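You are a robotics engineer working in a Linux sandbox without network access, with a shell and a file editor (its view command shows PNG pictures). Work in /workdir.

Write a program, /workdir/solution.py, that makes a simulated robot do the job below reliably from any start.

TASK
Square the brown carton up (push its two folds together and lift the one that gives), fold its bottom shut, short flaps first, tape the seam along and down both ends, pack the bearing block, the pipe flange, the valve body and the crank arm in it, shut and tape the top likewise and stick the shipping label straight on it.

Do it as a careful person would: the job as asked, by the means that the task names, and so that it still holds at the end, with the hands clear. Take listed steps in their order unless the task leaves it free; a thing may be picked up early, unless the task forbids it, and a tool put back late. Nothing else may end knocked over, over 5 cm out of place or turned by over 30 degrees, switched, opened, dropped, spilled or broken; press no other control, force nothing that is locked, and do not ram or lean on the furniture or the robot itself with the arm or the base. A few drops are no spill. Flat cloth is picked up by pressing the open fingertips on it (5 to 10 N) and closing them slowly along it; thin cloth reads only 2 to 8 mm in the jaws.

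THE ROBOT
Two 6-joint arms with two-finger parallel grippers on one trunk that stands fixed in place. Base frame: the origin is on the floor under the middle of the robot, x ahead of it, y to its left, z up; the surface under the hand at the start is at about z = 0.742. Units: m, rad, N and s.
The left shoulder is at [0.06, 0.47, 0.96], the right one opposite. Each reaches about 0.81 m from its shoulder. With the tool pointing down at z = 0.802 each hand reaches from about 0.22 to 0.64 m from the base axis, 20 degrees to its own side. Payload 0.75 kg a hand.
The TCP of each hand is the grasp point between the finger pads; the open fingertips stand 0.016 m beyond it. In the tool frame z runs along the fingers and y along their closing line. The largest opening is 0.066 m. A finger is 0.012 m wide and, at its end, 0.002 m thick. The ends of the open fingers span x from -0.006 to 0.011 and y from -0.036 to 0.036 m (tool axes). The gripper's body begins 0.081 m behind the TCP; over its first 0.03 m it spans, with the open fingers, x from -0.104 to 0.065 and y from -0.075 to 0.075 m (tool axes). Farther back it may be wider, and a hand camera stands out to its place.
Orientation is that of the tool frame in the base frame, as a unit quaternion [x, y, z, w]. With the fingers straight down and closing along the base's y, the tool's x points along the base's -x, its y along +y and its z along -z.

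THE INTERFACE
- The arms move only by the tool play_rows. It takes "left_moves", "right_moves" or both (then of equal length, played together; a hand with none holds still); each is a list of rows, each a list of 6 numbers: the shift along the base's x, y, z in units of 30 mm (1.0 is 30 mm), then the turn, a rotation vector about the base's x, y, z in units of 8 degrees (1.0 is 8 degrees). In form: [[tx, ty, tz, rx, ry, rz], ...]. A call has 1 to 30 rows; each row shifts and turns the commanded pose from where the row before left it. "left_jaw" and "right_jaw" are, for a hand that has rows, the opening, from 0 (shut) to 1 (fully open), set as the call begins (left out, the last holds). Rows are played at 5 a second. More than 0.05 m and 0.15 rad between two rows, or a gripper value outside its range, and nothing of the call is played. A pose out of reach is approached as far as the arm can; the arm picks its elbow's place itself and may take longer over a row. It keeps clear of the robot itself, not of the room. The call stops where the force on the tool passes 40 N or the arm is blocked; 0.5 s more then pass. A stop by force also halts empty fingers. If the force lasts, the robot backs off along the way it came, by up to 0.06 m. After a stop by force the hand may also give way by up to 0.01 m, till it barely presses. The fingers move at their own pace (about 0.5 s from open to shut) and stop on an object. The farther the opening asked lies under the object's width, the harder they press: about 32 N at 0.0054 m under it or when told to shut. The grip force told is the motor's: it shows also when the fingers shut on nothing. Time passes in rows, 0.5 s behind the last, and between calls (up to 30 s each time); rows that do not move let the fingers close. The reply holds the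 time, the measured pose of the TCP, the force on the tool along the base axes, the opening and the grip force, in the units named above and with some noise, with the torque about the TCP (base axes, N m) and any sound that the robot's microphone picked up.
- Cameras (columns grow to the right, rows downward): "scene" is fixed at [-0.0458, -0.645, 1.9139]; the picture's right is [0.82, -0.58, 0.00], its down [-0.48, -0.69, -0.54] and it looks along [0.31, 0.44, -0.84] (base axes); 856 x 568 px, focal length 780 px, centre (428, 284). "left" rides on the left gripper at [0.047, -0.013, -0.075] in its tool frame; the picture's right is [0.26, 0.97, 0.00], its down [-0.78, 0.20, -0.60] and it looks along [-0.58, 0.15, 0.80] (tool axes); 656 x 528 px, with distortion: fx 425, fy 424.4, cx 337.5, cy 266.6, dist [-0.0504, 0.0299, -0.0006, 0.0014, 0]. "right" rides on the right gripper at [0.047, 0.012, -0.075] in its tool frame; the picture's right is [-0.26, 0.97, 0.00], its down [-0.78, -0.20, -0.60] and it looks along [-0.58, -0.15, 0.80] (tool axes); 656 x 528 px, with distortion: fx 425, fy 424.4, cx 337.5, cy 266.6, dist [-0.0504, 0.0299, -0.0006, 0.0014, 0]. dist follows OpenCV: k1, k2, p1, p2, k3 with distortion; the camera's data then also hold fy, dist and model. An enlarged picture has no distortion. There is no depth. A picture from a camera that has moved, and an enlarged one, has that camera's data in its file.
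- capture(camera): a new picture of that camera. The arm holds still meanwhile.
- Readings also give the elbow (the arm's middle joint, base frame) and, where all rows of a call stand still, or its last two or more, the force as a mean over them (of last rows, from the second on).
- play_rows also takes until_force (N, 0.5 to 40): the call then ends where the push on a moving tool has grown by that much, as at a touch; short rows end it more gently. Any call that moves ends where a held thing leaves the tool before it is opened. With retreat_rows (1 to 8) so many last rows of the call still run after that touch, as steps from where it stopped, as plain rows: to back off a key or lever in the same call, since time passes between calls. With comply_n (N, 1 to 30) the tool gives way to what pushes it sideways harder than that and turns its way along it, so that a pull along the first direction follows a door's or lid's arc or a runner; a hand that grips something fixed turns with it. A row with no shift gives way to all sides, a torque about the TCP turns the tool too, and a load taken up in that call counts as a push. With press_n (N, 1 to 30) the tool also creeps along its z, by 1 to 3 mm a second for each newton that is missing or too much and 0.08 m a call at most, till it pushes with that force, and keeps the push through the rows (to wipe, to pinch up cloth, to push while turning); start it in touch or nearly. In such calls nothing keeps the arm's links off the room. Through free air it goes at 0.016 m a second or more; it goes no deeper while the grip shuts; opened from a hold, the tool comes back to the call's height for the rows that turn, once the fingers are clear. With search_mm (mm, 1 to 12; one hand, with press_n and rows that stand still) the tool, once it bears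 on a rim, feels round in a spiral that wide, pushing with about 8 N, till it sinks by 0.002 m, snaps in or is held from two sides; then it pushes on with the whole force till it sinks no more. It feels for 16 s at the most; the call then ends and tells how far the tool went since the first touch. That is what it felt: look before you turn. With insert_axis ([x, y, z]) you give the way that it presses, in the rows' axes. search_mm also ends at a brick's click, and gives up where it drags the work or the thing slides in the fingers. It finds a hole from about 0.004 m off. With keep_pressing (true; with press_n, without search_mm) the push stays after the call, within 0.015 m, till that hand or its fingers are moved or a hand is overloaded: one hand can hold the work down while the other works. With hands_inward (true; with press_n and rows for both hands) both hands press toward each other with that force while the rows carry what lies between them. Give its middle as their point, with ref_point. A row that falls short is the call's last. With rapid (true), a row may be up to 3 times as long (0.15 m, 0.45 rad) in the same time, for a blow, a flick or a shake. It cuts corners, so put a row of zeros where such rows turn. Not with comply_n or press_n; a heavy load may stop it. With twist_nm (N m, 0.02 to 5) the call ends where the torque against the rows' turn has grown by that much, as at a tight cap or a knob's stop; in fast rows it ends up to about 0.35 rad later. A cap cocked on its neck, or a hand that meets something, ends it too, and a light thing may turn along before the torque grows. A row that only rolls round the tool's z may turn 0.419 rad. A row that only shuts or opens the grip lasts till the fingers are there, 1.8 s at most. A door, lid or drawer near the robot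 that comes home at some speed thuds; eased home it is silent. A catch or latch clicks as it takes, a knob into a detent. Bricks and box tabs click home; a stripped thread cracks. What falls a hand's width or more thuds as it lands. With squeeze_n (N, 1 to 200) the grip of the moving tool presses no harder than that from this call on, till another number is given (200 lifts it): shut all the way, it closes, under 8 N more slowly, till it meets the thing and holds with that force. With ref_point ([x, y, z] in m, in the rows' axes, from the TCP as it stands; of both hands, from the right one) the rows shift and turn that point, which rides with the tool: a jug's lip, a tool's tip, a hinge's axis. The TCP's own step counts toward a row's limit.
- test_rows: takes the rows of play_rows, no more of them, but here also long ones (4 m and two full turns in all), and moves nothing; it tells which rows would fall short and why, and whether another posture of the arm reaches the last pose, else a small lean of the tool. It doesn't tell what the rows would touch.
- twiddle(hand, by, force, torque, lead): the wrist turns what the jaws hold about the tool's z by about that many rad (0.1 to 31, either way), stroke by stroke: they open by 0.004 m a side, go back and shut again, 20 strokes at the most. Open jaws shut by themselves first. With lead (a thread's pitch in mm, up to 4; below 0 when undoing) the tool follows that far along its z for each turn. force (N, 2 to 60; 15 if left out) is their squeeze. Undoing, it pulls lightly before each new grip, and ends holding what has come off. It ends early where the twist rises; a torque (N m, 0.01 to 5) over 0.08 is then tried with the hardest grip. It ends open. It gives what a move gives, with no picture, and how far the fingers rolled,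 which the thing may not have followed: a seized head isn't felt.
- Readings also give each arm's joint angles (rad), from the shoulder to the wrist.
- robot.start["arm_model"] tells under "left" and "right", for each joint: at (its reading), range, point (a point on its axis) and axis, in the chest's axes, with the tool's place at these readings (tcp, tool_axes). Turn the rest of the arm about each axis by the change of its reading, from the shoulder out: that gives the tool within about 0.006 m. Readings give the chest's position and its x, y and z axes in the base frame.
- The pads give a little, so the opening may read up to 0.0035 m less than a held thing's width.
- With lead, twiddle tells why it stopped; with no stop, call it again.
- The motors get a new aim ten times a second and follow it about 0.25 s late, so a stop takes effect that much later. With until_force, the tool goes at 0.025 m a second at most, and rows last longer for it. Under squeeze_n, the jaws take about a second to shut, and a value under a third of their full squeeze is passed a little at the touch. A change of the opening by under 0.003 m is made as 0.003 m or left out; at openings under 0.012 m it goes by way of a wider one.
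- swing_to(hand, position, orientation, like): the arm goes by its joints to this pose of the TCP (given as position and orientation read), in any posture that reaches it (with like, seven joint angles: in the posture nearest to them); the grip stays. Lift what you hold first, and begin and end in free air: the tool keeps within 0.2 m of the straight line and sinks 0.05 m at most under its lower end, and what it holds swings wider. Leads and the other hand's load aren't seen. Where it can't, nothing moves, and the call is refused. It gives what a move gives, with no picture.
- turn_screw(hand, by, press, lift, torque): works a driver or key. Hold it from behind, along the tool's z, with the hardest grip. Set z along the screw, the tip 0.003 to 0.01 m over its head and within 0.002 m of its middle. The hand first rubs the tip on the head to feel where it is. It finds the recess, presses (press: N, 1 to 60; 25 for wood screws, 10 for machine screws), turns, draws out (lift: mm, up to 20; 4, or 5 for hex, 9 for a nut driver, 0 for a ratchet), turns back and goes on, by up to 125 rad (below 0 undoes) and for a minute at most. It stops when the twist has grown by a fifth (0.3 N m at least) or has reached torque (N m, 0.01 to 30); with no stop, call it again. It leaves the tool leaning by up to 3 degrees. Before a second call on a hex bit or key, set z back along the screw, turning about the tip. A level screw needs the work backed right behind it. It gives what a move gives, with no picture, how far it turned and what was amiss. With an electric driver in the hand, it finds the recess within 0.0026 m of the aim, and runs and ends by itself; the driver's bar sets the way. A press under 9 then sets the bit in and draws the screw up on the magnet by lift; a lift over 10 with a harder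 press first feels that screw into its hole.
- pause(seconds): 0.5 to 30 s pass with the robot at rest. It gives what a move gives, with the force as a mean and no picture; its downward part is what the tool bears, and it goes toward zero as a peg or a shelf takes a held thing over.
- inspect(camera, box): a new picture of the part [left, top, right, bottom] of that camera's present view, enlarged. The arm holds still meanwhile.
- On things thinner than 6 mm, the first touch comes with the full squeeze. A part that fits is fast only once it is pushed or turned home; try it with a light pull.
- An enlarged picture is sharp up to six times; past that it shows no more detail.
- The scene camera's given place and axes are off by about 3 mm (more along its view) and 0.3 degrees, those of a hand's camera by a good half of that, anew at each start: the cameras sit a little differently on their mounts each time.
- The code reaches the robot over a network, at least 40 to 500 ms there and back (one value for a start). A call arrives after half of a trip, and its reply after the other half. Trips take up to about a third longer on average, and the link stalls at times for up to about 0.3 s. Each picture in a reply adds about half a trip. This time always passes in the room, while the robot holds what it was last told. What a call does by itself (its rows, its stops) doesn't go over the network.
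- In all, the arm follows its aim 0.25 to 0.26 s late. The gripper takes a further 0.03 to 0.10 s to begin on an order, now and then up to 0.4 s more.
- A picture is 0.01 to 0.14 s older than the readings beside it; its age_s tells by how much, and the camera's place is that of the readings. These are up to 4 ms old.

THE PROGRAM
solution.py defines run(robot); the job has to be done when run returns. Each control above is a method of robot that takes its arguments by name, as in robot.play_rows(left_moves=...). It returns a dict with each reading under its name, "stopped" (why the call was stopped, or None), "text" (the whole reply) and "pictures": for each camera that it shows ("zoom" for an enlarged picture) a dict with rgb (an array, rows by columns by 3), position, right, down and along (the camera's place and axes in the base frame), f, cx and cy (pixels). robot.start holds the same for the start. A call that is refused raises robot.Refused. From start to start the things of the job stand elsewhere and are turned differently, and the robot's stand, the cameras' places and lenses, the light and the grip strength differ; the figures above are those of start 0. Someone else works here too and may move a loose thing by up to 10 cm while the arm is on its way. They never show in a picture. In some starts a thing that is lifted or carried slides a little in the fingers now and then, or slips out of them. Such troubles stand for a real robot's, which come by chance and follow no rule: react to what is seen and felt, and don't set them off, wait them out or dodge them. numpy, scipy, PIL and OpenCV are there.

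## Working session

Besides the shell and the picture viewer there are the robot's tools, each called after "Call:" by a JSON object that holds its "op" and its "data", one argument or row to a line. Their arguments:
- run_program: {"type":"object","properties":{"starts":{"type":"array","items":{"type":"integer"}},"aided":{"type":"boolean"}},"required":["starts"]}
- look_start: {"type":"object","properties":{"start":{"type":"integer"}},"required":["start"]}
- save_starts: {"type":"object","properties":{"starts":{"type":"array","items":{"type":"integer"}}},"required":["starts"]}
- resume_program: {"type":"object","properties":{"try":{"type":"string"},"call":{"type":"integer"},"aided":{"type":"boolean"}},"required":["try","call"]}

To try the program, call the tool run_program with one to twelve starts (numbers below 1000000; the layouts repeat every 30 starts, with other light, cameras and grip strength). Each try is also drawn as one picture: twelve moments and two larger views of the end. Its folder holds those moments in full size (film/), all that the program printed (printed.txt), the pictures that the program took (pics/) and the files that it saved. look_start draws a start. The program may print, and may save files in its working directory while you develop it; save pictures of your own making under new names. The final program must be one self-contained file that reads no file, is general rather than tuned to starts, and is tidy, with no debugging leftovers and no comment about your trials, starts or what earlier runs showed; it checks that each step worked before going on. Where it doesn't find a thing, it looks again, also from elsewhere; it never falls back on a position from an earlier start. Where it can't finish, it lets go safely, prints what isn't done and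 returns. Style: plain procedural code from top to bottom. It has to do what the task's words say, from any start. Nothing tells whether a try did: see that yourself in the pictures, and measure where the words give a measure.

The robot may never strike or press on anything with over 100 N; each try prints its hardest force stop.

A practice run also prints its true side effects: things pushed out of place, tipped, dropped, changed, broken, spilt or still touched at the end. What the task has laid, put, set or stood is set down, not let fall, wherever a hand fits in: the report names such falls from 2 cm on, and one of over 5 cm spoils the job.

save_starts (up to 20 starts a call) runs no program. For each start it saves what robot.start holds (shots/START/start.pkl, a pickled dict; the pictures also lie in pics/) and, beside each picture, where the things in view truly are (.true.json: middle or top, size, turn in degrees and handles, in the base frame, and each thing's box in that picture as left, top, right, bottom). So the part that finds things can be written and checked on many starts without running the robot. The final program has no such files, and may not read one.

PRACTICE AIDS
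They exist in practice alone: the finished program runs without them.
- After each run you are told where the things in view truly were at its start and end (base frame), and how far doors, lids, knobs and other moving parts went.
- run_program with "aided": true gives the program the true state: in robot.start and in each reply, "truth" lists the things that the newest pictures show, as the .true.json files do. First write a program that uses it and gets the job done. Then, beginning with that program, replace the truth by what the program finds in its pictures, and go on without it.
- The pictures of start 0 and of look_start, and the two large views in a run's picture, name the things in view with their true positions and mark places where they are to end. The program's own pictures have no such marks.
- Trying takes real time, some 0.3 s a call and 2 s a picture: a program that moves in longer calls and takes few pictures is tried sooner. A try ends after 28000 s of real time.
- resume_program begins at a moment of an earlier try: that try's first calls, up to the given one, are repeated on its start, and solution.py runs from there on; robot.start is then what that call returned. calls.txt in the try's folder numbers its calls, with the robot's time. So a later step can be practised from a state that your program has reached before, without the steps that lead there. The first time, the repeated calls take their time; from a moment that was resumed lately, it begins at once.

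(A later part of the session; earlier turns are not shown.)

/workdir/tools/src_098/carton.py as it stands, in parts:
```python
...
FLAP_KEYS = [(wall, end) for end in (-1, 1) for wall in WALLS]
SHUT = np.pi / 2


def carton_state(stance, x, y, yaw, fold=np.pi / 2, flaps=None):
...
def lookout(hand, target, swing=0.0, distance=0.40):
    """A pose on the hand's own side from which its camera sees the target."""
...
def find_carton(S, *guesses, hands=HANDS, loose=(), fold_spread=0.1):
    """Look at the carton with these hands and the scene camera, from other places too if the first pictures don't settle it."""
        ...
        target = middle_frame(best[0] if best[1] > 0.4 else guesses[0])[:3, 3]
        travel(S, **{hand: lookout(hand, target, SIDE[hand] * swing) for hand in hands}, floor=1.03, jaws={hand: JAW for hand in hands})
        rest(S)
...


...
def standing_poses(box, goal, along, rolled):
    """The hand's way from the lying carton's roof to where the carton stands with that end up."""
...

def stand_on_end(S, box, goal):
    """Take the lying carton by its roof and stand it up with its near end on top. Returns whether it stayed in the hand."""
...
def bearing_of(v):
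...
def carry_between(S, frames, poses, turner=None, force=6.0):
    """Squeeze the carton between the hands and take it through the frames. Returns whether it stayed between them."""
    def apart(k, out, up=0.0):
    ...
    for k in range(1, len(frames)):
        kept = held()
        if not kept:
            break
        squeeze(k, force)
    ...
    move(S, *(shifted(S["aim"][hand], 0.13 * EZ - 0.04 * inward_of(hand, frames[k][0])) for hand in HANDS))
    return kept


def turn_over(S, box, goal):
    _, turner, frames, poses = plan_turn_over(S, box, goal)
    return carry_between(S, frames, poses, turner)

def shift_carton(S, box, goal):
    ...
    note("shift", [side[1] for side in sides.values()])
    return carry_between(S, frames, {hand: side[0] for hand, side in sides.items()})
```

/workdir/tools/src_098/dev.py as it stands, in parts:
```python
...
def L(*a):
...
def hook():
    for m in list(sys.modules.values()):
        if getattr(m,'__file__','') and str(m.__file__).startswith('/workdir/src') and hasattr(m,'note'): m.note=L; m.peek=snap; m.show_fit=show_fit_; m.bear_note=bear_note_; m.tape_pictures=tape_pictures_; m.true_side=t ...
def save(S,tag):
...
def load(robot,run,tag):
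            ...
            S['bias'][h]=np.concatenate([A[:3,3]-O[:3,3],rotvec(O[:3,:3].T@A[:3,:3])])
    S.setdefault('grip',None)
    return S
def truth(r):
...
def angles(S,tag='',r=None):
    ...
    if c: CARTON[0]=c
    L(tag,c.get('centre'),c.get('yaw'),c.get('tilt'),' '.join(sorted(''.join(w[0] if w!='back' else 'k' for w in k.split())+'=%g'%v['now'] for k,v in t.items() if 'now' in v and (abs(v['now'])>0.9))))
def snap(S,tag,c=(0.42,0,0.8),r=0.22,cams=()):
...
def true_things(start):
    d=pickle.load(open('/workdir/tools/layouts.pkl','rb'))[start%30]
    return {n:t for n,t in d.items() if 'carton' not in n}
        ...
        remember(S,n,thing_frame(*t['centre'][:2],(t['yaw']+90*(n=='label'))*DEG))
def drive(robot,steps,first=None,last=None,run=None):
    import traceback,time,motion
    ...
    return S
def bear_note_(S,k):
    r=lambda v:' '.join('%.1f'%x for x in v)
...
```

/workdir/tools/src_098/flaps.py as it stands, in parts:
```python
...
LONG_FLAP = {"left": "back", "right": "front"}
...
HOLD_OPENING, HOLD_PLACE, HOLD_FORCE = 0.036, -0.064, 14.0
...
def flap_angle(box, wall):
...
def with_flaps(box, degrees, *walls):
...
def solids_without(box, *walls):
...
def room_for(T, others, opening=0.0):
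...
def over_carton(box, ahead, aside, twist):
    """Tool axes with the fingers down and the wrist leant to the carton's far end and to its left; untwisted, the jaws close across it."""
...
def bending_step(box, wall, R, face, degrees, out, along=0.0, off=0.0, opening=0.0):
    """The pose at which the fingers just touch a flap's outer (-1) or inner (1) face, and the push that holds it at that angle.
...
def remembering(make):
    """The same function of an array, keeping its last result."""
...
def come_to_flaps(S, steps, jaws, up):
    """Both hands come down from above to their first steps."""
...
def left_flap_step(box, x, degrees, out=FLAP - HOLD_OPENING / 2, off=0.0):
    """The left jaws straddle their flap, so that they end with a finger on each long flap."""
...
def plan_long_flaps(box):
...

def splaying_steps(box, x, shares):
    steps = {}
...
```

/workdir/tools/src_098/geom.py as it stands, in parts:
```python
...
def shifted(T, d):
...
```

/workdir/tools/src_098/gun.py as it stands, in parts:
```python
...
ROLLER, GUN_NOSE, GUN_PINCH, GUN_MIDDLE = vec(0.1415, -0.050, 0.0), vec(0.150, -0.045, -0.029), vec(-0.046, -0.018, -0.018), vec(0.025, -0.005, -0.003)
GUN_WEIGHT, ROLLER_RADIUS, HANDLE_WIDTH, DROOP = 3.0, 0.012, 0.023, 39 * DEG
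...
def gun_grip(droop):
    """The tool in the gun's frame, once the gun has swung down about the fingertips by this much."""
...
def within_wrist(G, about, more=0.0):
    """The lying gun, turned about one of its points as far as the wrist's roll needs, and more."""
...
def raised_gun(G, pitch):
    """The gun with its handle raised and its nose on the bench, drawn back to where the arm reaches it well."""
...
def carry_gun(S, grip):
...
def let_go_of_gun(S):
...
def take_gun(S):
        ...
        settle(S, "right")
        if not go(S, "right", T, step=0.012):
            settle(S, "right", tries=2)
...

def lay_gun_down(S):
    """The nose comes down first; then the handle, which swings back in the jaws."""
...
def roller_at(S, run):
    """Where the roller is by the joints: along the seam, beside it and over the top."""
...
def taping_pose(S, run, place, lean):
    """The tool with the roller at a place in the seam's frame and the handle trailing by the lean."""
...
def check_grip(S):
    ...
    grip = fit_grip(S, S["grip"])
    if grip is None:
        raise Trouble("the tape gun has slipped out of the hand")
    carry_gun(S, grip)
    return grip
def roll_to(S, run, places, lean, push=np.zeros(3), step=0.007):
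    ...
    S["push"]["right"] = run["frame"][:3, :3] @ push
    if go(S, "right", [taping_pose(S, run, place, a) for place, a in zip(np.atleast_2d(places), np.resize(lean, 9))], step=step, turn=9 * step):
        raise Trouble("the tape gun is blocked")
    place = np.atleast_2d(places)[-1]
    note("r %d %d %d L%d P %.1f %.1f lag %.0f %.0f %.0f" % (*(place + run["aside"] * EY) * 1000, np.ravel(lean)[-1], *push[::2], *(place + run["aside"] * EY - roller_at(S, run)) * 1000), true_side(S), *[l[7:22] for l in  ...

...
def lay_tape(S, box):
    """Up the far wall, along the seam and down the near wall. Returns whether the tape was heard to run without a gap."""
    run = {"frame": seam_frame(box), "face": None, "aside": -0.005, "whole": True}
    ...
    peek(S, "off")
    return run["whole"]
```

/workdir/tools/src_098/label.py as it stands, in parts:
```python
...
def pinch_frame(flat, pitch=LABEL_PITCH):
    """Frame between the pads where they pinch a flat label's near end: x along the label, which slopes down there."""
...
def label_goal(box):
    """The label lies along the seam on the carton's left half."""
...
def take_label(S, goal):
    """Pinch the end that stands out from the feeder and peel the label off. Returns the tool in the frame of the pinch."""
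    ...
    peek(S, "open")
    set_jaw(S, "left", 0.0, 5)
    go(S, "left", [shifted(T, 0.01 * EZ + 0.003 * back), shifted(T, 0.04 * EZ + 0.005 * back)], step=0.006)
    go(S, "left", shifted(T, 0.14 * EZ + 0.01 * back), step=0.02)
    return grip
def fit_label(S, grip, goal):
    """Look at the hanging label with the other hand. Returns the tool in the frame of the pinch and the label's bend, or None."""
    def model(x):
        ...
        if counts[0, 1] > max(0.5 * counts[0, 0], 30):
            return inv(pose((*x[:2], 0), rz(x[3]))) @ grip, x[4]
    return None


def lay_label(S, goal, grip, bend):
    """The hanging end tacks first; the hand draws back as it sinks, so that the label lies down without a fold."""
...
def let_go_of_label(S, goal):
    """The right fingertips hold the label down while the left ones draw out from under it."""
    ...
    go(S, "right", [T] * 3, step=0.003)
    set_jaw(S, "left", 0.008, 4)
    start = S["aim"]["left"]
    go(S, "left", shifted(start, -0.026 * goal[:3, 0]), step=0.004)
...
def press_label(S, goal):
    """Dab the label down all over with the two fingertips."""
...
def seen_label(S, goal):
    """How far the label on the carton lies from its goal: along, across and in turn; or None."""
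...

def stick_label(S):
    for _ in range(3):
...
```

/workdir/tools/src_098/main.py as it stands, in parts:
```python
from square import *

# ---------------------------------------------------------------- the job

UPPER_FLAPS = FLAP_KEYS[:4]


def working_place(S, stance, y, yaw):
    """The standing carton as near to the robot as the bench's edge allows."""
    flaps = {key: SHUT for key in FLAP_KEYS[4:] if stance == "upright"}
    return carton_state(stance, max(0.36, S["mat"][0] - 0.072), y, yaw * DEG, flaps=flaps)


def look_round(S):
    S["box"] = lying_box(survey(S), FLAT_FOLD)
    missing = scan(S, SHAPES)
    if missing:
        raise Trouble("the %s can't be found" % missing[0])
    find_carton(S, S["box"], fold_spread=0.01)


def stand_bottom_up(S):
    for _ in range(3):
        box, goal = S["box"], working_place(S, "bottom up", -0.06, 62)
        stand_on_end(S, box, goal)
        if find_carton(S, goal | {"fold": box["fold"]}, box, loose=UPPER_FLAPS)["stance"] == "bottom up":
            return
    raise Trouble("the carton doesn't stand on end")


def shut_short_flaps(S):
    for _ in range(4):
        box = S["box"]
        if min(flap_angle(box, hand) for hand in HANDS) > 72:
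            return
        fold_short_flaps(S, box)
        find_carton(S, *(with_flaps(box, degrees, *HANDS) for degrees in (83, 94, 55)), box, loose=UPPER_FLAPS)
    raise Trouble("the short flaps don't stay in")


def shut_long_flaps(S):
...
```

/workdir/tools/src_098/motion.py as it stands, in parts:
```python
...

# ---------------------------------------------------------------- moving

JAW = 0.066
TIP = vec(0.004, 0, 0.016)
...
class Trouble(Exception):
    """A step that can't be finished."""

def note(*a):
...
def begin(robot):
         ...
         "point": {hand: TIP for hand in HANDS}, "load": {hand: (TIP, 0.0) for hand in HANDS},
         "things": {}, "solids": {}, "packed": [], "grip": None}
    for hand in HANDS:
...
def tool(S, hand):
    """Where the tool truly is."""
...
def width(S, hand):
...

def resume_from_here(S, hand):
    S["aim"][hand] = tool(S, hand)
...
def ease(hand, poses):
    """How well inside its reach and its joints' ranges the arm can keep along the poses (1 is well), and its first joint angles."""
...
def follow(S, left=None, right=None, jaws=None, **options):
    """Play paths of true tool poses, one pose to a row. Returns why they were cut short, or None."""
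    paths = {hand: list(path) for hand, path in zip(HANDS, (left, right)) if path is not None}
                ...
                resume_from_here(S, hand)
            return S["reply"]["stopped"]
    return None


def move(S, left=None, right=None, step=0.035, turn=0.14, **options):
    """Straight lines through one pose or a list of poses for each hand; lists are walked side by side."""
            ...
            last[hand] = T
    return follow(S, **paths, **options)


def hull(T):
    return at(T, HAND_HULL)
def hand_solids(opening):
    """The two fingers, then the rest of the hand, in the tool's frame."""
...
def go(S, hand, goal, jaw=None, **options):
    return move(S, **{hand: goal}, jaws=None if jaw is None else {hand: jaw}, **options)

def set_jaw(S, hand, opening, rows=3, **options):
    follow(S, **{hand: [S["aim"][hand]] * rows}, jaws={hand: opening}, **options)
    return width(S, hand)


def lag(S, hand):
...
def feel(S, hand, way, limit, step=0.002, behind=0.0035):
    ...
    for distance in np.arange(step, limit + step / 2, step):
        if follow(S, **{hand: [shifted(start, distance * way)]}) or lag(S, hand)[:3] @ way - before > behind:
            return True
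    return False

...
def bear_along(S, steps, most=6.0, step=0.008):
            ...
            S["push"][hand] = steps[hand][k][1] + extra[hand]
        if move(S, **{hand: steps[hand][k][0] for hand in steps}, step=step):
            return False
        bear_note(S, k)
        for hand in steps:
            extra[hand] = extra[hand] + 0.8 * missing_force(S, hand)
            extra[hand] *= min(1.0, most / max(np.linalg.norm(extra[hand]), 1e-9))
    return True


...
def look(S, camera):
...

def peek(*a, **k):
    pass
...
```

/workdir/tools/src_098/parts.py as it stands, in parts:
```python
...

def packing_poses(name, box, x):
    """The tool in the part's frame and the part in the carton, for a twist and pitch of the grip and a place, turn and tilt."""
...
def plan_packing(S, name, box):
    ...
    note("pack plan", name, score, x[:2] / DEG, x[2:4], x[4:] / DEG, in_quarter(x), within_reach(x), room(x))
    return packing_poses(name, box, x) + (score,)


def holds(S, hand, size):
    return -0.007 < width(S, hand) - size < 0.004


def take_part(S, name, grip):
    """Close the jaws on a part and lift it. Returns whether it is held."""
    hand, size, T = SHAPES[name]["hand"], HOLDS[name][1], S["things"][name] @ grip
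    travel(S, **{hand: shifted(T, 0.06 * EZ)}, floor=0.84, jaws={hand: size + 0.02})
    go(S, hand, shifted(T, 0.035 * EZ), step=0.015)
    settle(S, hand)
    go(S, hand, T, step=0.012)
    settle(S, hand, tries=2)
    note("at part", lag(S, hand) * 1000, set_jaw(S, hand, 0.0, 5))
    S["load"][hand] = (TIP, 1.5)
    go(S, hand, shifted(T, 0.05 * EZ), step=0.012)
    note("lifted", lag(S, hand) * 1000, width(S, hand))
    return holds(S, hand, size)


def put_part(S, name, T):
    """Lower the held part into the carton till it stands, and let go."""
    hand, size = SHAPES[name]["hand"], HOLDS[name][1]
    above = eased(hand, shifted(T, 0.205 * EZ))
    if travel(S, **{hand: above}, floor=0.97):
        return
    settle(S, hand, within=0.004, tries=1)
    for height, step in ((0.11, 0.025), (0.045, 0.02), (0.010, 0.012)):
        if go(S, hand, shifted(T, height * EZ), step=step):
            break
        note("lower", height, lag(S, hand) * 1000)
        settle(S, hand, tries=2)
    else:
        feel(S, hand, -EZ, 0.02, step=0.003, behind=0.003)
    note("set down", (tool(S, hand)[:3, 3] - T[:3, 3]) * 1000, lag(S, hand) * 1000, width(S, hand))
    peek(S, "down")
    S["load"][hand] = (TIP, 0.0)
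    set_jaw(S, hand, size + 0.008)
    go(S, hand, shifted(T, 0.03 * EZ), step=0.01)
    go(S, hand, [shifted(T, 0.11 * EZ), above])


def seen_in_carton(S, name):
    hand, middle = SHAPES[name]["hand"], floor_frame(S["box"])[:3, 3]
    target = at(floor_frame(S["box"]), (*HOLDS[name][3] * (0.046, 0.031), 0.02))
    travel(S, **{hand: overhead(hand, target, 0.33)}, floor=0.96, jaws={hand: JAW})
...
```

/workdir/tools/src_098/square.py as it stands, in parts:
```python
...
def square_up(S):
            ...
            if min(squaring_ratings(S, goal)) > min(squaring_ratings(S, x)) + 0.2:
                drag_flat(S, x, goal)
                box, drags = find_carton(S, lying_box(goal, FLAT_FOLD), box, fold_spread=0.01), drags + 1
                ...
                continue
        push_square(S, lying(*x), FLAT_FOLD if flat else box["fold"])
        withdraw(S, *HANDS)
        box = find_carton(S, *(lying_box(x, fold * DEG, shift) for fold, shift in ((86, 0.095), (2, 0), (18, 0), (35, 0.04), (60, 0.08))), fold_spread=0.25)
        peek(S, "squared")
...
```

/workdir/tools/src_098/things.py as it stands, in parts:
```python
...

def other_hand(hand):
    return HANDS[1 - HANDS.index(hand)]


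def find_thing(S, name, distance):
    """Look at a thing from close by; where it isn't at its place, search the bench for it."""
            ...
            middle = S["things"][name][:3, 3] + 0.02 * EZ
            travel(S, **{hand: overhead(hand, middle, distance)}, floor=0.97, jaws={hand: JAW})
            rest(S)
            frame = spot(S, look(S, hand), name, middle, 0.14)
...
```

```bash
cd /workdir; grep -h "^width\|^stand" runs/082_start*/log.txt; python3 - <<'E'
import re
def edit(path,*pairs):
    s=open(path).read()
    for a,b in pairs:
        assert s.count(a)==1,(path,s.count(a),a)
        s=s.replace(a,b)
    open(path,'w').write(s)
open('/workdir/tools/ed.py','w').write('''def edit(path,*pairs):
    path='/workdir/src/'+path
    s=open(path).read()
    for a,b in pairs:
        assert s.count(a)==1,(path,s.count(a),a)
        s=s.replace(a,b)
    open(path,'w').write(s)
def between(path,start,end,new):
    """replace from start up to (not including) end; end None = to the end of file"""
    path='/workdir/src/'+path
    s=open(path).read(); assert s.count(start)==1,(path,s.count(start),start)
    i=s.index(start); j=s.index(end,i+1) if end else len(s)
    open(path,'w').write(s[:i]+new+s[j:])
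''')
E
cat > /tmp/e.py <<'E'
import sys; sys.path.insert(0,'/workdir/tools')
from ed import *
edit('motion.py',
('''"""A step that can't be finished."""''','''"""Something that keeps a step from being finished."""'''),
('''"things": {}, "solids": {}, "packed": [], "grip": None}''','''"things": {}, "solids": {}, "packed": [], "taken": {}, "grip": None}'''),
('''one pose to a row. Returns why they were cut short, or None."""''','''one pose to a row."""'''),
('''            return S["reply"]["stopped"]
    return None
''','''            peek(S, "STOP")
            raise Trouble("the arms were " + S["reply"]["stopped"])
'''),
("    return follow(S, **paths, **options)\n\n\ndef hull","    follow(S, **paths, **options)\n\n\ndef hull"),
("    return follow(S, **paths, **options)\n\n\ndef go","    follow(S, **paths, **options)\n\n\ndef go"),
("    return move(S, **{hand: goal}","    move(S, **{hand: goal}"),
('''        if follow(S, **{hand: [shifted(start, distance * way)]}) or lag(S, hand)[:3] @ way - before > behind:
''','''        follow(S, **{hand: [shifted(start, distance * way)]})
        if lag(S, hand)[:3] @ way - before > behind:
'''),
('''        if move(S, **{hand: steps[hand][k][0] for hand in steps}, step=step):
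            return False
''','''        move(S, **{hand: steps[hand][k][0] for hand in steps}, step=step)
'''),
('''np.linalg.norm(extra[hand]), 1e-9))
    return True
''','''np.linalg.norm(extra[hand]), 1e-9))
'''),
('''def peek(*a, **k):''','''def release(S, hand, opening):
    S["taken"].pop(hand, None)
    S["load"][hand] = (TIP, 0.0)
    set_jaw(S, hand, opening)


def back_off(S):
    """Both hands leave their work, and what they still hold is set down where it was taken."""
    withdraw(S, *HANDS)
    for hand, (T, size) in list(S["taken"].items()):
        if holds(S, hand, size):
            travel(S, **{hand: eased(hand, shifted(T, 0.08 * EZ))}, floor=0.97)
            go(S, hand, T, step=0.012)
        release(S, hand, min(size + 0.02, JAW))
        withdraw(S, hand)


def attempt(S, action, *args, **options):
    """Do something with the hands; where it goes wrong, they back off. Returns whether it ran to its end."""
    for then in (lambda S: action(S, *args, **options), back_off, back_off, back_off):
        try:
            then(S)
            return then is not back_off
        except Trouble as trouble:
            print(trouble)
            note("!! trouble", trouble)
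    raise Trouble("the hands can't get clear")


def peek(*a, **k):'''),
('''def resume_from_here(S, hand):''','''def holds(S, hand, size):
    return -0.007 < width(S, hand) - size < 0.004


def other_hand(hand):
    return HANDS[1 - HANDS.index(hand)]


def resume_from_here(S, hand):'''),
('''jaws={hand: opening}, **options)
    return width(S, hand)
''','''jaws={hand: opening}, **options)
'''))
edit('things.py',('''def other_hand(hand):
    return HANDS[1 - HANDS.index(hand)]


''',''),
('''            travel(S, **{hand: overhead(hand, middle, distance)}, floor=0.97, jaws={hand: JAW})
''','''            travel(S, **{hand: overhead(hand, middle, distance)}, floor=0.97, jaws={hand: JAW})
'''))
open('/workdir/src/things.py','a').write('''

def still_there(S, name):
    """Whether the hand that hovers over a thing sees it at its place."""
    frame = S["things"][name]
    rest(S)
    seen, share = fit_thing(S, [look(S, SHAPES[name]["hand"])], name, vec(*frame[:2, 3], bearing_of(frame[:3, 0])))
    note("still there", name, share, gap(frame, seen))
    return share > 0.4 and gap(frame, seen)[0] < 0.007
''')
between('carton.py','def stand_on_end','\n\n# ------','''def plan_standing(box, goal):
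    """The hand that takes the carton best, its way, and how well it reaches along that."""
    ways = [(hand, standing_poses(box, goal | {"place": goal["place"] - (0, 0, back)}, along, rolled))
            for hand in HANDS for back in (0, np.pi) for along in (0, -0.05, 0.05) for rolled in (False, True)]
    hand, poses = max(ways, key=lambda way: min(0.7, ease(*way)[0]))
    return hand, poses, ease(hand, poses)[0]


def stand_on_end(S, box, goal):
    """Take the lying carton by its roof and stand it up with its near end on top."""
    hand, poses, score = plan_standing(box, goal)
    note("stand", hand, score)
    travel(S, **{hand: poses, other_hand(hand): parked(other_hand(hand))}, floor=0.96, jaws={hand: 0.05})
    go(S, hand, poses[1])
    settle(S, hand)
    go(S, hand, poses[2], step=0.015)
    settle(S, hand, within=0.003)
    peek(S, "in")
    set_jaw(S, hand, 0.0, 5)
    note("width", width(S, hand))
    S["taken"][hand] = (poses[2], BOARD)
    go(S, hand, poses[3], step=0.012)
    go(S, hand, poses[4:-2], step=0.02, turn=0.1)
    go(S, hand, shifted(poses[-2], 0.012 * EZ), step=0.012)
    settle(S, hand)
    feel(S, hand, -EZ, 0.024, behind=0.002)
    peek(S, "down")
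    release(S, hand, 0.035)
    go(S, hand, shifted(S["aim"][hand], 0.115 * EZ), step=0.02)
''')
edit('carton.py',
('''        travel(S, **{hand: lookout(hand, target, SIDE[hand] * swing) for hand in hands}, floor=1.03,''','''        attempt(S, travel, **{hand: lookout(hand, target, SIDE[hand] * swing) for hand in hands}, floor=1.03,'''),
(''' through the frames. Returns whether it stayed between them."""''',''' through the frames, as long as it stays between them."""'''),
('''        kept = held()
        if not kept:
''','''        if not held():
'''),
("    return kept\n",""),("    return carry_between(S, frames, poses, turner)","    carry_between(S, frames, poses, turner)"),
("    return carry_between(S, frames, {hand","    carry_between(S, frames, {hand"))
between('flaps.py','def splaying_steps',None,'''def hold_long_flaps(S, box):
    """The left hand comes down on the shut flaps."""
    T = left_flap_step(box, plan_long_flaps(box), 90)[0]
    travel(S, left=shifted(T, 0.05 * EZ), floor=at(T, TIP)[2] + 0.05, jaws={"left": HOLD_OPENING})
    go(S, "left", shifted(T, 0.012 * EZ))
    settle(S, "left")
    S["push"]["left"] = -HOLD_FORCE * EZ
    go(S, "left", T, step=0.003)


def swinging_steps(box, x, last, shares):
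    steps = {}
    for hand, turn in zip(HANDS, x.reshape(2, 3)):
        first = flap_angle(box, LONG_FLAP[hand])
        steps[hand] = [bending_step(box, LONG_FLAP[hand], over_carton(box, *turn), -np.sign(last), first + share * (last - first), 0.054, off=off) for share, off in shares]
    return steps


def swing_long_flaps(S, box, last):
    """Bend both long flaps to an angle, outward or inward, and let them spring back."""
    poses = remembering(lambda x: {hand: [T for T, _ in steps] for hand, steps in swinging_steps(box, x, last, [(0, 0.01), (1, 0.0)]).items()})
    lean = 10 if last < 0 else 30
    starts = [vec(0, lean, left, 0, -lean, right) * DEG for left in (90, -90) for right in (90, -90)]
    x, score = climb(starts, [0.06, 0.06, 0.12] * 2, lambda x: [ease(hand, poses(x)[hand])[0] / 0.5 for hand in HANDS],
                     lambda x: [room_for(poses(x)[hand][0], solids_without(box, "front", "back")) / 0.01 for hand in HANDS],
                     lambda x: [room_for(A, at(B, hand_solids(0.0))) / 0.02 for A, B in zip(poses(x)["left"], poses(x)["right"])])
    note("swing plan", score, x / DEG)
    steps = swinging_steps(box, x, last, [(0, 0.01)] + [(share, 0.0) for share in np.linspace(0, 1, 7)] + [(1, 0.0)])
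    come_to_flaps(S, steps, {hand: 0.0 for hand in HANDS}, 0.065)
    bear_along(S, {hand: steps[hand][1:] for hand in HANDS}, most=3.0)
    peek(S, "swung")
    S["push"] = {hand: np.zeros(3) for hand in HANDS}
    move(S, *([steps[hand][5][0], steps[hand][3][0], shifted(steps[hand][1][0], 0.06 * EZ)] for hand in HANDS), step=0.015)
    peek(S, "free")
''')
between('parts.py','def holds(',None,'''def take_part(S, name, grip):
    """Close the jaws on a part and lift it."""
    hand, size, T = SHAPES[name]["hand"], HOLDS[name][1], S["things"][name] @ grip
    travel(S, **{hand: shifted(T, 0.06 * EZ)}, floor=0.84, jaws={hand: size + 0.02})
    go(S, hand, shifted(T, 0.035 * EZ), step=0.015)
    settle(S, hand)
    if not still_there(S, name):
        raise Trouble("the %s has been moved" % name)
    go(S, hand, T, step=0.012)
    settle(S, hand, tries=2)
    set_jaw(S, hand, 0.0, 5)
    S["load"][hand], S["taken"][hand] = (TIP, 1.5), (T, width(S, hand))
    go(S, hand, shifted(T, 0.05 * EZ * holds(S, hand, size)), step=0.012)
    note("lifted", lag(S, hand) * 1000, width(S, hand))
    if not holds(S, hand, size):
        release(S, hand, size + 0.02)
        raise Trouble("the %s isn't in the jaws" % name)


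def put_part(S, name, T):
    """Lower the held part into the carton till it stands, and let go."""
    hand, size = SHAPES[name]["hand"], HOLDS[name][1]
    above = eased(hand, shifted(T, 0.205 * EZ))
    travel(S, **{hand: above}, floor=0.97)
    settle(S, hand, within=0.004, tries=1)
    for height, step in ((0.11, 0.025), (0.045, 0.02), (0.010, 0.012)):
        go(S, hand, shifted(T, height * EZ), step=step)
        settle(S, hand, tries=2)
    feel(S, hand, -EZ, 0.02, step=0.003, behind=0.003)
    note("set down", (tool(S, hand)[:3, 3] - T[:3, 3]) * 1000, lag(S, hand) * 1000, width(S, hand))
    release(S, hand, size + 0.008)
    go(S, hand, shifted(T, 0.03 * EZ), step=0.01)
    go(S, hand, [shifted(T, 0.11 * EZ), above])


def move_part(S, name):
    hand = SHAPES[name]["hand"]
    travel(S, **{other_hand(hand): parked(other_hand(hand))}, floor=0.98)
    find_thing(S, name, 0.24)
    grip, placed = plan_packing(S, name, S["box"])
    take_part(S, name, grip)
    put_part(S, name, placed @ grip)


def seen_in_carton(S, name):
    hand, middle = SHAPES[name]["hand"], floor_frame(S["box"])[:3, 3]
    target = at(floor_frame(S["box"]), (*HOLDS[name][3] * (0.046, 0.031), 0.02))
    travel(S, **{hand: overhead(hand, target, 0.33)}, floor=0.96, jaws={hand: JAW})
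    rest(S)
    return spot(S, look(S, hand), name, middle, 0.12, FLOOR_Z)


def pack(S, name):
    for _ in range(4):
        attempt(S, move_part, name)
        find_carton(S, S["box"], loose=UPPER_FLAPS)
        frame = seen_in_carton(S, name)
        if frame is not None:
            note("packed", name, at(inv(floor_frame(S["box"])), frame[:3, 3]) * 1000)
            remember(S, name, frame)
            S["packed"].append(name)
            return
    raise Trouble("the %s isn't in the carton" % name)
''')
edit('parts.py',("packing_poses(name, box, x) + (score,)","packing_poses(name, box, x)"))
edit('carton.py',("SHUT = np.pi / 2\n","UPPER_FLAPS = FLAP_KEYS[:4]\nSHUT = np.pi / 2\n"))
between('gun.py','        if not go(S, "right", T, step=0.012):','def lay_gun_down','''        if still_there(S, "tape gun"):
            go(S, "right", T, step=0.012)
            settle(S, "right", tries=2)
            set_jaw(S, "right", 0.0, 7, squeeze_n=20)
        if holds(S, "right", HANDLE_WIDTH):
            poses = [raised_gun(within_wrist(G, GUN_PINCH, s * 12 * DEG), s * 62 * DEG) @ gun_grip(min(s * 62 * DEG, DROOP))
                     for s in np.linspace(0, 1, 10)[1:]]
            note("raise", ease("right", poses)[0])
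            S["grip"], S["load"]["right"] = gun_grip(DROOP), (TIP, 0.7 * GUN_WEIGHT)
            go(S, "right", poses[:5], step=0.012)
            set_jaw(S, "right", 0.0, 2, squeeze_n=200)
            go(S, "right", poses[5:], step=0.015)
            peek(S, "stood")
            carry_gun(S, S["grip"])
            go(S, "right", shifted(poses[-1], 0.05 * EZ), step=0.015)
            if holds(S, "right", HANDLE_WIDTH):
                return
        let_go_of_gun(S)
    raise Trouble("the tape gun doesn't stay in the hand")


''')
edit('gun.py',('''    if go(S, "right", [taping_pose(S, run, place, a) for place, a in zip(np.atleast_2d(places), np.resize(lean, 9))], step=step, turn=9 * step):
        raise Trouble("the tape gun is blocked")
    place = np.atleast_2d(places)[-1]
    note("r %d %d %d L%d P %.1f %.1f lag %.0f %.0f %.0f" % (*(place + run["aside"] * EY) * 1000, np.ravel(lean)[-1], *push[::2], *(place + run["aside"] * EY - roller_at(S, run)) * 1000)''',
'''    go(S, "right", [taping_pose(S, run, place, a) for place, a in zip(np.atleast_2d(places), np.resize(lean, 9))], step=step, turn=9 * step)
    note("r %d %d %d L%d P %.1f %.1f lag %.0f %.0f %.0f" % (*(np.atleast_2d(places)[-1] + run["aside"] * EY) * 1000, np.ravel(lean)[-1], *push[::2], *(np.atleast_2d(places)[-1] + run["aside"] * EY - roller_at(S, run)) * 1000)'''),
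('''    if grip is None:
        raise''','''    if grip is None:
        let_go_of_gun(S)
        raise'''),
('''down the near wall. Returns whether the tape was heard to run without a gap."""''','''down the near wall."""'''),
('''    return run["whole"]\n''','''    note("whole", run["whole"])\n'''))
edit('label.py',('''    set_jaw(S, "left", 0.0, 5)
''','''    set_jaw(S, "left", 0.0, 5)
    S["taken"]["left"] = (T, 0.0)
'''),('''    set_jaw(S, "left", 0.008, 4)
''','''    release(S, "left", 0.008)
'''))
between('label.py','def stick_label',None,'''def fetch_label(S):
    grip = take_label(S, label_goal(S["box"]))
    goal = label_goal(find_carton(S, S["box"], hands=["right"]))
    travel(S, left=shifted(pinch_frame(goal) @ grip, 0.10 * EZ + 0.02 * goal[:3, 0]), floor=goal[2, 3] + 0.08)
    settle(S, "left")
    lay_label(S, goal, *fit_label(S, grip, goal))
    let_go_of_label(S, goal)
    press_label(S, goal)


def stick_label(S):
    for _ in range(3):
        attempt(S, fetch_label)
        off = seen_label(S, label_goal(find_carton(S, S["box"])))
        note("label off", off)
        if off is not None:
            break
    if off is None or abs(off[2]) > 5 * DEG:
        raise Trouble("the label isn't straight on the carton")
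''')
edit('label.py',("the label's bend, or None.","the label's bend."),('''@ grip, x[4]
    return None
''','''@ grip, x[4]
    release(S, "left", JAW) if False else None
    raise Trouble("the label isn't in the jaws")
'''))
edit('label.py',('''    release(S, "left", JAW) if False else None\n''',''))
edit('square.py',("                drag_flat(S, x, goal)","                attempt(S, drag_flat, x, goal)"),
('''        push_square(S, lying(*x), FLAT_FOLD if flat else box["fold"])
        withdraw(S, *HANDS)
''','''        if attempt(S, push_square, lying(*x), FLAT_FOLD if flat else box["fold"]):
            withdraw(S, *HANDS)
'''))
open('/workdir/src/main.py','w').write('''from square import *

# ---------------------------------------------------------------- the job


def working_place(S, stance, y, yaw):
    """The standing carton as near to the robot as the bench's edge allows."""
    flaps = {key: SHUT for key in FLAP_KEYS[4:] if stance == "upright"}
    return carton_state(stance, max(0.36, S["mat"][0] - 0.072), y, yaw * DEG, flaps=flaps)


def bring_to(S, y, yaw, within):
    """Slide the carton to its working place, unless it stands near enough."""
    for _ in range(3):
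        box = S["box"]
        goal = box | {"place": working_place(S, box["stance"], y, yaw)["place"]}
        if np.all(np.abs(box["place"] - goal["place"]) < within):
            return
        attempt(S, shift_carton, box, goal)
        find_carton(S, goal, box)


def long_angles(box):
    return [flap_angle(box, wall) for wall in LONG_FLAP.values()]


def with_long_flaps(box, *pairs):
    return [with_flaps(with_flaps(box, left, "back"), right, "front") for left, right in pairs]


def look_round(S):
    S["box"] = lying_box(survey(S), FLAT_FOLD)
    missing = scan(S, SHAPES)
    if missing:
        raise Trouble("the %s can't be found" % missing[0])
    find_carton(S, S["box"], fold_spread=0.01)


def stand_bottom_up(S):
    for _ in range(3):
        box, goal = S["box"], working_place(S, "bottom up", -0.06, 62)
        attempt(S, stand_on_end, box, goal)
        if find_carton(S, goal | {"fold": box["fold"]}, box, loose=UPPER_FLAPS)["stance"] == "bottom up":
            return
    raise Trouble("the carton doesn't stand on end")


def shut_short_flaps(S):
    for _ in range(4):
        box = S["box"]
        attempt(S, fold_short_flaps, box)
        box = find_carton(S, *(with_flaps(box, degrees, *HANDS) for degrees in (86, 94, 55)), box, loose=UPPER_FLAPS)
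        if min(flap_angle(box, hand) for hand in HANDS) > 68:
            return
    raise Trouble("the short flaps don't stay in")


def shut_long_flaps(S):
    """Ends with the left hand holding both flaps down."""
    for _ in range(5):
        box = S["box"]
        if min(long_angles(box)) < -15:
            attempt(S, swing_long_flaps, box, 45)
        elif attempt(S, hold_long_flaps if min(long_angles(box)) > 75 else fold_long_flaps, box):
            held = find_carton(S, *with_long_flaps(box, (90, 90), (90, 35), (35, 90), (15, 15)), hands=["right"], loose=UPPER_FLAPS[::2])
            peek(S, "long")
            if min(long_angles(held)) > 80:
                return
            withdraw(S, "left")
        find_carton(S, *with_long_flaps(box | {"place": S["box"]["place"]}, (5, 5), (35, 35), (60, 60), (5, 35), (35, 5)), box, loose=UPPER_FLAPS[::2])
    raise Trouble("the long flaps don't shut")


def shut_and_tape(S):
    for _ in range(3):
        shut_long_flaps(S)
        box = S["box"]
        if attempt(S, take_gun):
            attempt(S, lay_tape, box)
        if S["grip"] is not None:
            attempt(S, lay_gun_down)
        box = find_carton(S, *with_long_flaps(box, (90, 90), (60, 60), (35, 35)), loose=UPPER_FLAPS[::2])
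        peek(S, "taped")
        if min(long_angles(box)) > 75:
            box = S["box"] = with_flaps(box, 90, *WALLS)
            if 0 not in tape_shown(box, S["views"] + [end_view(S, box, end) for end in (-1, 1)]):
                return
    raise Trouble("the seam isn't taped from end to end")


def turn_upright(S):
    for _ in range(3):
        bring_to(S, -0.06, 66, (0.03, 0.025, 7 * DEG))
        box, goal = S["box"], working_place(S, "upright", -0.06, 66)
        attempt(S, turn_over, box, goal)
        unturned = box | {"place": find_carton(S, goal, loose=UPPER_FLAPS)["place"]}
        if np.nansum(tape_shown(unturned, S["views"])[3:-3]) < 6:
            return
        S["box"] = unturned
    raise Trouble("the carton isn't turned over")


def open_for_packing(S):
    """The long flaps are bent outward, to make room for the hands."""
    bring_to(S, -0.02, 63, (0.012, 0.012, 5 * DEG))
    for _ in range(3):
        box = S["box"]
        attempt(S, swing_long_flaps, box, -80)
        if max(long_angles(find_carton(S, *with_long_flaps(box, (-40, -40), (-10, -10)), loose=UPPER_FLAPS))) < -20:
            return
    raise Trouble("the long flaps don't stay open")


def pack_parts(S):
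    for name in PARTS:
        pack(S, name)


STEPS = [("finding the things", look_round), ("squaring the carton", square_up), ("standing it on end", stand_bottom_up),
         ("folding the bottom's short flaps", shut_short_flaps), ("shutting and taping the bottom", shut_and_tape),
         ("turning the carton over", turn_upright), ("opening its top", open_for_packing), ("packing the parts", pack_parts),
         ("folding the top's short flaps", shut_short_flaps), ("shutting and taping the top", shut_and_tape), ("sticking the label on", stick_label)]


def clear_hands(S):
    back_off(S)
    if S["grip"] is not None:
        lay_gun_down(S)
    travel(S, parked("left"), parked("right"), floor=0.98, jaws={hand: JAW for hand in HANDS})


def run(robot):
    S = begin(robot)
    for k, (_, step) in enumerate(STEPS):
        try:
            step(S)
        except (Trouble, robot.Refused) as trouble:
            print("Giving up, since %s. Not done: %s." % (trouble, ", ".join(what for what, _ in STEPS[k:])))
            break
    else:
        print("The carton is packed, taped and labelled.")
    try:
        attempt(S, clear_hands)
    except (Trouble, robot.Refused) as trouble:
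        print("The hands aren't parked, since %s." % trouble)
''')
E
python3 /tmp/e.py && cd src && python3 -c "import main"; python3 -c "import pyflakes" ; cat ../tools/lg.sh
```

```text
stand right 0.8495
width 0.0026
width 0.0026
stand right 0.9915
width 0.0027
width 0.0027
stand right 0.9915
width 0.0025
width 0.0025
stand right 0.8863
width 0.0025
width 0.0025
#!/bin/bash
# usage: lg.sh run [from-tag] [exclude regex] : the log without the chatty lines
d=/workdir/runs/$1; [ -z "$1" ] && d=$(ls -d /workdir/runs/* | tail -1); echo $d
if [ -n "$2" ]; then sed -n "/== saved $2 /,\$p" $d/log.txt; else cat $d/log.txt; fi | grep -v "^glide\|^bear\|^spot\|^r \|^sweep\|^cpu\|^lower\|^span${3:+\\|$3}" | cut -c1-${W:-230} | tail -${N:-150}Traceback (most recent call last):
  File "<string>", line 1, in <module>
    import pyflakes
ModuleNotFoundError: No module named 'pyflakes'
```

```bash
cd /workdir; cat > /tmp/e.py <<'E'
import sys; sys.path.insert(0,'/workdir/tools')
from ed import *
edit('dev.py',("m.peek=snap;","m.peek=peek_;"),("    S.setdefault('grip',None)\n","    S.setdefault('grip',None);S.setdefault('taken',{})\n"))
between('dev.py','def drive(','def bear_note_','''TAGS='seen square up short1 tape1 over open packed short2 tape2 label'.split()
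PICS=[False]
def peek_(S,tag,**k):
    if PICS[0] or tag in('STOP','FAILED'): snap(S,tag,**k)
    else: angles(S,tag)
def drive(robot,steps,first=None,last=None,run=None,pics=False,tags=None):
    import traceback,time,motion,main
    names=tags or TAGS; PICS[0]=pics
    S=load(robot,run,first) if first else motion.begin(robot)
    for n,(_,f) in list(zip(names,steps))[names.index(first)+1 if first else 0:names.index(last)+1 if last else None]:
        t0=time.process_time()
        try: f(S)
        except Exception as e:
            L('!! FAILED',n,repr(e),traceback.format_exc()[-600:] if not isinstance(e,Trouble) else '')
            print('FAILED',n,repr(e)); snap(S,'FAILED'); return S
        save(S,n); L('cpu',round(time.process_time()-t0,1))
    if not last: main.clear_hands(S); snap(S,'end')
    return S
''')
edit('dev.py',("""    L(tag,c.get('centre'),c.get('yaw'),c.get('tilt'),' '.join(sorted(''.join(w[0] if w!='back' else 'k' for w in k.split())+'=%g'%v['now'] for k,v in t.items() if 'now' in v and (abs(v['now'])>0.9))))""",
"""    up=c and c['centre'][2]<.83 and abs(c['tilt']-90)<30
    L(tag,c.get('centre'),c.get('yaw'),c.get('tilt'),' '.join(sorted(''.join(w[0] if w!='back' else 'k' for w in k.split())+'=%.0f'%v['now'] for k,v in t.items() if 'now' in v and abs(v['now'])>2.5 and k not in('back wall','right wall') and not (up and 'bottom' in k and abs(v['now']-90)<4))))"""))
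E
python3 /tmp/e.py; sed -i 's/drive(robot,STEPS,$A)/drive(robot,STEPS,${A}${P:+,pics=True})/; s/A="first=.$2.,run=.$1.,"/A="first='"'"'$2'"'"',run='"'"'$1'"'"',"/' tools/go.sh; cat > tools/go.sh <<'E'
#!/bin/bash
# usage: [P=1] go.sh [run tag] [last] : write the dev driver
cd /workdir
if [ -n "$2" ]; then A="first='$2',run='$1',"; grep "== saved $2 " runs/$1/log.txt; fi
[ -n "$3" ] && A="${A}last='$3',"
[ -n "$P" ] && A="${A}pics=True,"
cat > solution.py <<EOT
import sys; sys.path[:0]=['/workdir/src','/workdir/tools']
from main import *
from dev import *
hook()
def run(robot):
    drive(robot,STEPS,$A)
EOT
python3 -c "import solution"
E
P=1 tools/go.sh 098_start1 short2 tape2
```

```text
== saved short2 call 618 t 1012.3
```

Call:
{"op": "resume_program", "data": {
  "try": "098_start1",
  "call": 618,
  "aided": true
}}

```text
start 1: the program ran to its end; ended at 1402 s after 246 calls; force stops 1, the hardest at 40 N; side effects: none; picture: runs/099_start1/film.png
truly, at the start (base frame, m): brown carton middle [0.473, 0.07, 0.744], turned -94.0 degrees; bearing block middle [0.339, 0.483, 0.754], turned -94.0 degrees; brown carton inside top [0.428, 0.073, 0.82], turned -94.0 degrees; pipe flange middle [0.317, -0.331, 0.756], turned 78.0 degrees; valve body middle [0.346, 0.31, 0.757], turned 95.0 degrees; crank arm middle [0.289, -0.498, 0.752], turned 91.0 degrees; shipping label middle [0.474, 0.306, 0.815], turned -95.0 degrees; brown carton back bottom flap middle [0.373, -0.073, 0.753], turned to 0.0 degrees (shut 90.0, open 0.0); brown carton back wall middle [0.462, -0.08, 0.753], turned to 178.0 degrees (shut 90.0, open 0.0); brown carton front bottom flap middle [0.384, 0.076, 0.744], turned to 0.0 degrees (shut 90.0, open 0.0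); brown carton back top flap middle [0.55, -0.086, 0.753], turned to 0.0 degrees (shut 90.0, open 0.0); label feeder middle [0.5, 0.304, 0.777], turned -95.0 degrees; brown carton left bottom flap middle [0.39, 0.111, 0.75], turned to 0.0 degrees (shut 90.0, open 0.0); brown carton left wall middle [0.475, 0.105, 0.75], turned to 2.0 degrees (shut 90.0, open 0.0); brown carton front top flap middle [0.561, 0.063, 0.744], turned to 0.0 degrees (shut 90.0, open 0.0); brown carton left top flap middle [0.56, 0.099, 0.75], turned to 0.0 degrees (shut 90.0, open 0.0)
truly, at the end (base frame, m): brown carton middle [0.373, 0.03, 0.794], turned -22.0 degrees; shipping label middle [0.474, 0.306, 0.815], turned -95.0 degrees; brown carton left top flap middle [0.278, -0.013, 0.841], turned to 90.0 degrees (shut 90.0, open 0.0); brown carton left wall middle [0.242, 0.0, 0.794], turned to 88.7 degrees (shut 90.0, open 0.0); brown carton front top flap middle [0.359, -0.005, 0.845], turned to 90.3 degrees (shut 90.0, open 0.0); brown carton back top flap middle [0.332, -0.078, 0.845], turned to 90.0 degrees (shut 90.0, open 0.0); brown carton left bottom flap middle [0.278, -0.013, 0.747], turned to 89.7 degrees (shut 90.0, open 0.0); brown carton back wall middle [0.318, -0.114, 0.794], turned to 91.3 degrees (shut 90.0, open 0.0); brown carton front bottom flap middle [0.359, -0.005, 0.744], turned to 90.0 degrees (shut 90.0, open 0.0); brown carton right top flap middle [0.413, -0.07, 0.841], turned to 90.0 degrees (shut 90.0, open 0.0); red tape gun middle [0.508, -0.405, 0.769], turned -13.0 degrees; brown carton right wall middle [0.449, -0.084, 0.794], turned to 88.7 degrees (shut 90.0, open 0.0)
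truly, parts that move: brown carton back bottom flap turns from 90 (shut) to 0 (open) degrees: 0 at the start, 0 to 90 on the way, 90 at the end; brown carton back wall turns from 90 (shut) to 0 (open) degrees: 178 at the start, 91.3 to 178 on the way, 91.3 at the end; brown carton front bottom flap turns from 90 (shut) to 0 (open) degrees: 0 at the start, 0 to 90 on the way, 90 at the end; brown carton back top flap turns from 90 (shut) to 0 (open) degrees: 0 at the start, -41.8 to 90.3 on the way, 90 at the end; brown carton left bottom flap turns from 90 (shut) to 0 (open) degrees: 0 at the start, 0 to 89.7 on the way, 89.7 at the end; brown carton left wall turns from 90 (shut) to 0 (open) degrees: 2 at the start, 2 to 88.7 on the way, 88.7 at the end; brown carton front top flap turns from 90 (shut) to 0 (open) degrees: 0 at the start, -44.3 to 90.3 on the way, 90.3 at the end; brown carton left top flap turns from 90 (shut) to 0 (open) degrees: 0 at the start, 0 to 138.6 on the way, 90 at the end
the arms were stopped in row 8 (right hand): the held thing left the tool; the commanded pose is now the measured one
the tape gun has slipped out of the hand
the arms were stopped in row 6 (right hand): the force on the tool passed its limit at 40 N (the readings are from after the stop); the commanded pose is now the measured one
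```

```bash
cd /workdir; tools/lg.sh | cut -c1-170
```

```text
/workdir/runs/099_start1
swing plan 1.3208 [0.0, 30.0, 90.0, 0.0, -30.0, 90.0]
above [0.388, 0.043, 0.794] -26.0 90 ftf=-44 ktf=-42 ltf=84 lw=88 rtf=88
start [0.388, 0.043, 0.794] -26.0 90 ftf=-44 ktf=-42 ltf=84 lw=88 rtf=88
swung [0.373, 0.027, 0.794] -22.0 90 ftf=37 ktf=57 ltf=88 lw=88 rtf=88
free [0.367, 0.026, 0.794] -20.0 90 ftf=5 ktf=18 ltf=84 lw=88 rtf=88
carton is upright [0.3415, -0.0502] [70.6, 91.4, 18.3, 5.0] 0.91
long plan 1.0135 [-45.0, 180.0, 16.6231, -44.652, 39.1171] [0.0408, 0.0055]
above [0.367, 0.026, 0.794] -20.0 90 ftf=5 ktf=18 ltf=84 lw=88 rtf=88
start [0.367, 0.026, 0.794] -20.0 90 ftf=5 ktf=18 ltf=84 lw=88 rtf=88
right down [0.367, 0.026, 0.794] -20.0 90 ftf=5 ktf=90 ltf=90 lw=88 rtf=90
held [3.661, 2.4988, 1.0353, 4.8337, 0.8877, 6.7974]
held [0.367, 0.026, 0.794] -20.0 90 ftf=90 ktf=90 ltf=90 lw=88 rtf=90
carton is upright [0.3418, -0.0495] [70.5, 91.6, 90.4, 86.5] 0.95
long [0.367, 0.026, 0.794] -20.0 90 ftf=90 ktf=90 ltf=90 lw=88 rtf=90
still there tape gun 0.8815 [0.0023, 0.0148]
raise 0.4252
stopped stopped in row 8 (right hand): the held thing left the tool; the comma [['right', [0.4673, -0.3974, 0.8347], [-10.8922, 2.0444, 25.3222], [10.4851, 20.2254, 104.2
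STOP [0.367, 0.025, 0.794] -20.0 90 ftf=90 ktf=90 ltf=90 lw=88
!! trouble the arms were stopped in row 8 (right hand): the held thing left the tool; the commanded pose is now the measured one
!! trouble the tape gun has slipped out of the hand
carton is upright [0.3414, -0.0501] [70.5, 91.4, 51.5, 53.8] 0.95
taped [0.367, 0.026, 0.794] -20.0 90 ftf=53 ktf=53 ltf=88 lw=88 rtf=88
long plan 1.0101 [-45.0, 180.0, 16.6231, -44.652, 39.1171] [0.0408, 0.0055]
posture differs right [51.7794, 5.0334, 139.1477, 136.4467, 32.1148, -89.4206] [46.5556, -1.5121, 120.6342, 57.3264, 37.8878, -13.0033]
above [0.367, 0.026, 0.794] -20.0 90 ftf=53 ktf=53 ltf=88 lw=88 rtf=88
start [0.367, 0.026, 0.794] -20.0 90 ftf=68 ktf=53 ltf=89 lw=88 rtf=88
stopped stopped in row 6 (right hand): the force on the tool passed its limit  [['left', [0.2878, -0.0068, 0.8821], [-2.8765, -5.3397, 4.5966], [79.2974, 26.2988, 98.3196
STOP [0.372, 0.031, 0.794] -22.0 90 ftf=56 ktf=90 ltf=90 lw=88 rtf=90
!! trouble the arms were stopped in row 6 (right hand): the force on the tool passed its limit at 40 N (the readings are from after the stop); the commanded pose is now t
carton is upright [0.3439, -0.0432] [68.0, 91.5, 52.6, 53.2] 0.93
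long plan 1.0151 [-45.0, 180.0, 16.6231, -44.652, 39.1171] [0.0408, 0.0055]
above [0.372, 0.031, 0.794] -22.0 90 ftf=53 ktf=53 ltf=88 lw=88 rtf=88
start [0.372, 0.031, 0.794] -22.0 90 ftf=66 ktf=53 ltf=89 lw=88 rtf=88
right down [0.372, 0.031, 0.794] -22.0 90 ftf=53 ktf=90 ltf=90 lw=88 rtf=90
held [0.8606, 2.7051, 0.8563, 3.2341, 0.0244, -1.7447]
held [0.372, 0.031, 0.794] -22.0 90 ftf=90 ktf=90 ltf=90 lw=88 rtf=90
carton is upright [0.3439, -0.0428] [68.0, 91.6, 90.3, 85.9] 0.94
long [0.372, 0.031, 0.794] -22.0 90 ftf=90 ktf=90 ltf=90 lw=88 rtf=90
still there tape gun 0.8873 [0.0026, 0.0159]
raise 0.4471
stood [0.373, 0.031, 0.794] -22.0 90 ftf=90 ktf=90 ltf=90 lw=89
grip [-1.3222, -0.692, 4.1151] [0.1687, 0.9224, -0.3905] 38.0772 [[1.6, 287, 114], [0.9, 294, 141], [1.8, 285, 115]]
grip [-0.1907, -0.1749, 0.5188] [0.0588, -0.1483, 0.0169] 38.2255 [[-0.1, 305, 131], [-0.9, 304, 125], [0.2, 295, 125]]
far [0.373, 0.031, 0.794] -22.0 90 ftf=90 ktf=90 ltf=90 lw=89
grip [-2.8224, -0.078, -0.0508] [0.1077, -2.1191, -0.5791] 40.3428 [[-2.4, 315, 137], [-2.5, 321, 134], [-2.1, 308, 137]]
middle [0.373, 0.03, 0.794] -22.0 90 ftf=90 ktf=90 ltf=90 lw=89
left off [0.373, 0.03, 0.794] -22.0 90 ftf=90 ktf=90 ltf=90 lw=89 rtf=90
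left on [0.373, 0.03, 0.794] -22.0 90 ftf=90 ktf=90 ltf=90 rtf=90
edge [0.373, 0.03, 0.794] -22.0 90 ftf=90 ktf=90 ltf=90 rtf=90
grip [-1.0972, -0.1215, -0.3304] [-0.5985, -0.5178, 0.6889] 40.8661 [[-0.5, 317, 111], [-12.7, 400, 122], [5.3, 286, 99]]
near [0.373, 0.03, 0.794] -22.0 90 ftf=90 ktf=90 ltf=90 rtf=90
grip [-0.284, -0.2848, 0.0982] [-0.1537, 1.9648, 1.4807] 38.8996 [[1.7, 302, 109], [-14.2, 416, 124], [2.0, 308, 126]]
off [0.373, 0.03, 0.794] -22.0 90 ftf=90 ktf=90 ltf=90 lw=89 rtf=90
whole True
grip [1.5382, 0.3727, -1.1928] [0.5032, -12.4044, -1.1887] 51.3096 [[-12.4, 375, 144], [-12.6, 387, 148], [-12.2, 372, 137]]
lay 0.4057
nose [0.373, 0.03, 0.794] -22.0 90 ftf=90 ktf=90 ltf=90 lw=89 rtf=90
laid [-0.7454, -1.3412, 1.0313, 2.3176, -1.5721, -6.4147]
laid [0.373, 0.03, 0.794] -22.0 90 ftf=90 ktf=90 ltf=90 lw=89 rtf=90
carton is upright [0.3445, -0.0448] [68.2, 91.4, 85.8, 85.7] 0.89
taped [0.373, 0.03, 0.794] -22.0 90 ftf=90 ktf=90 ltf=90 lw=89 rtf=90
end view -1 1.2679 [27.371, 112.266, 260.9018] 0.2266 [1.3178, 1.547, 1.8899]
end view 1 1.3262 [25.0, 0.0, 45.0] 0.25 [1.4479, 1.5148, 1.5]
tape [0.73, 0.64, 0.62, 0.8, 0.71, 0.71, 0.71, 0.7, 0.72, 0.72, 0.73, 0.73, 0.71, 0.73, 0.68, 0.83, 0.76, 0.76]
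== saved tape2 call 864 t 1401.4
```

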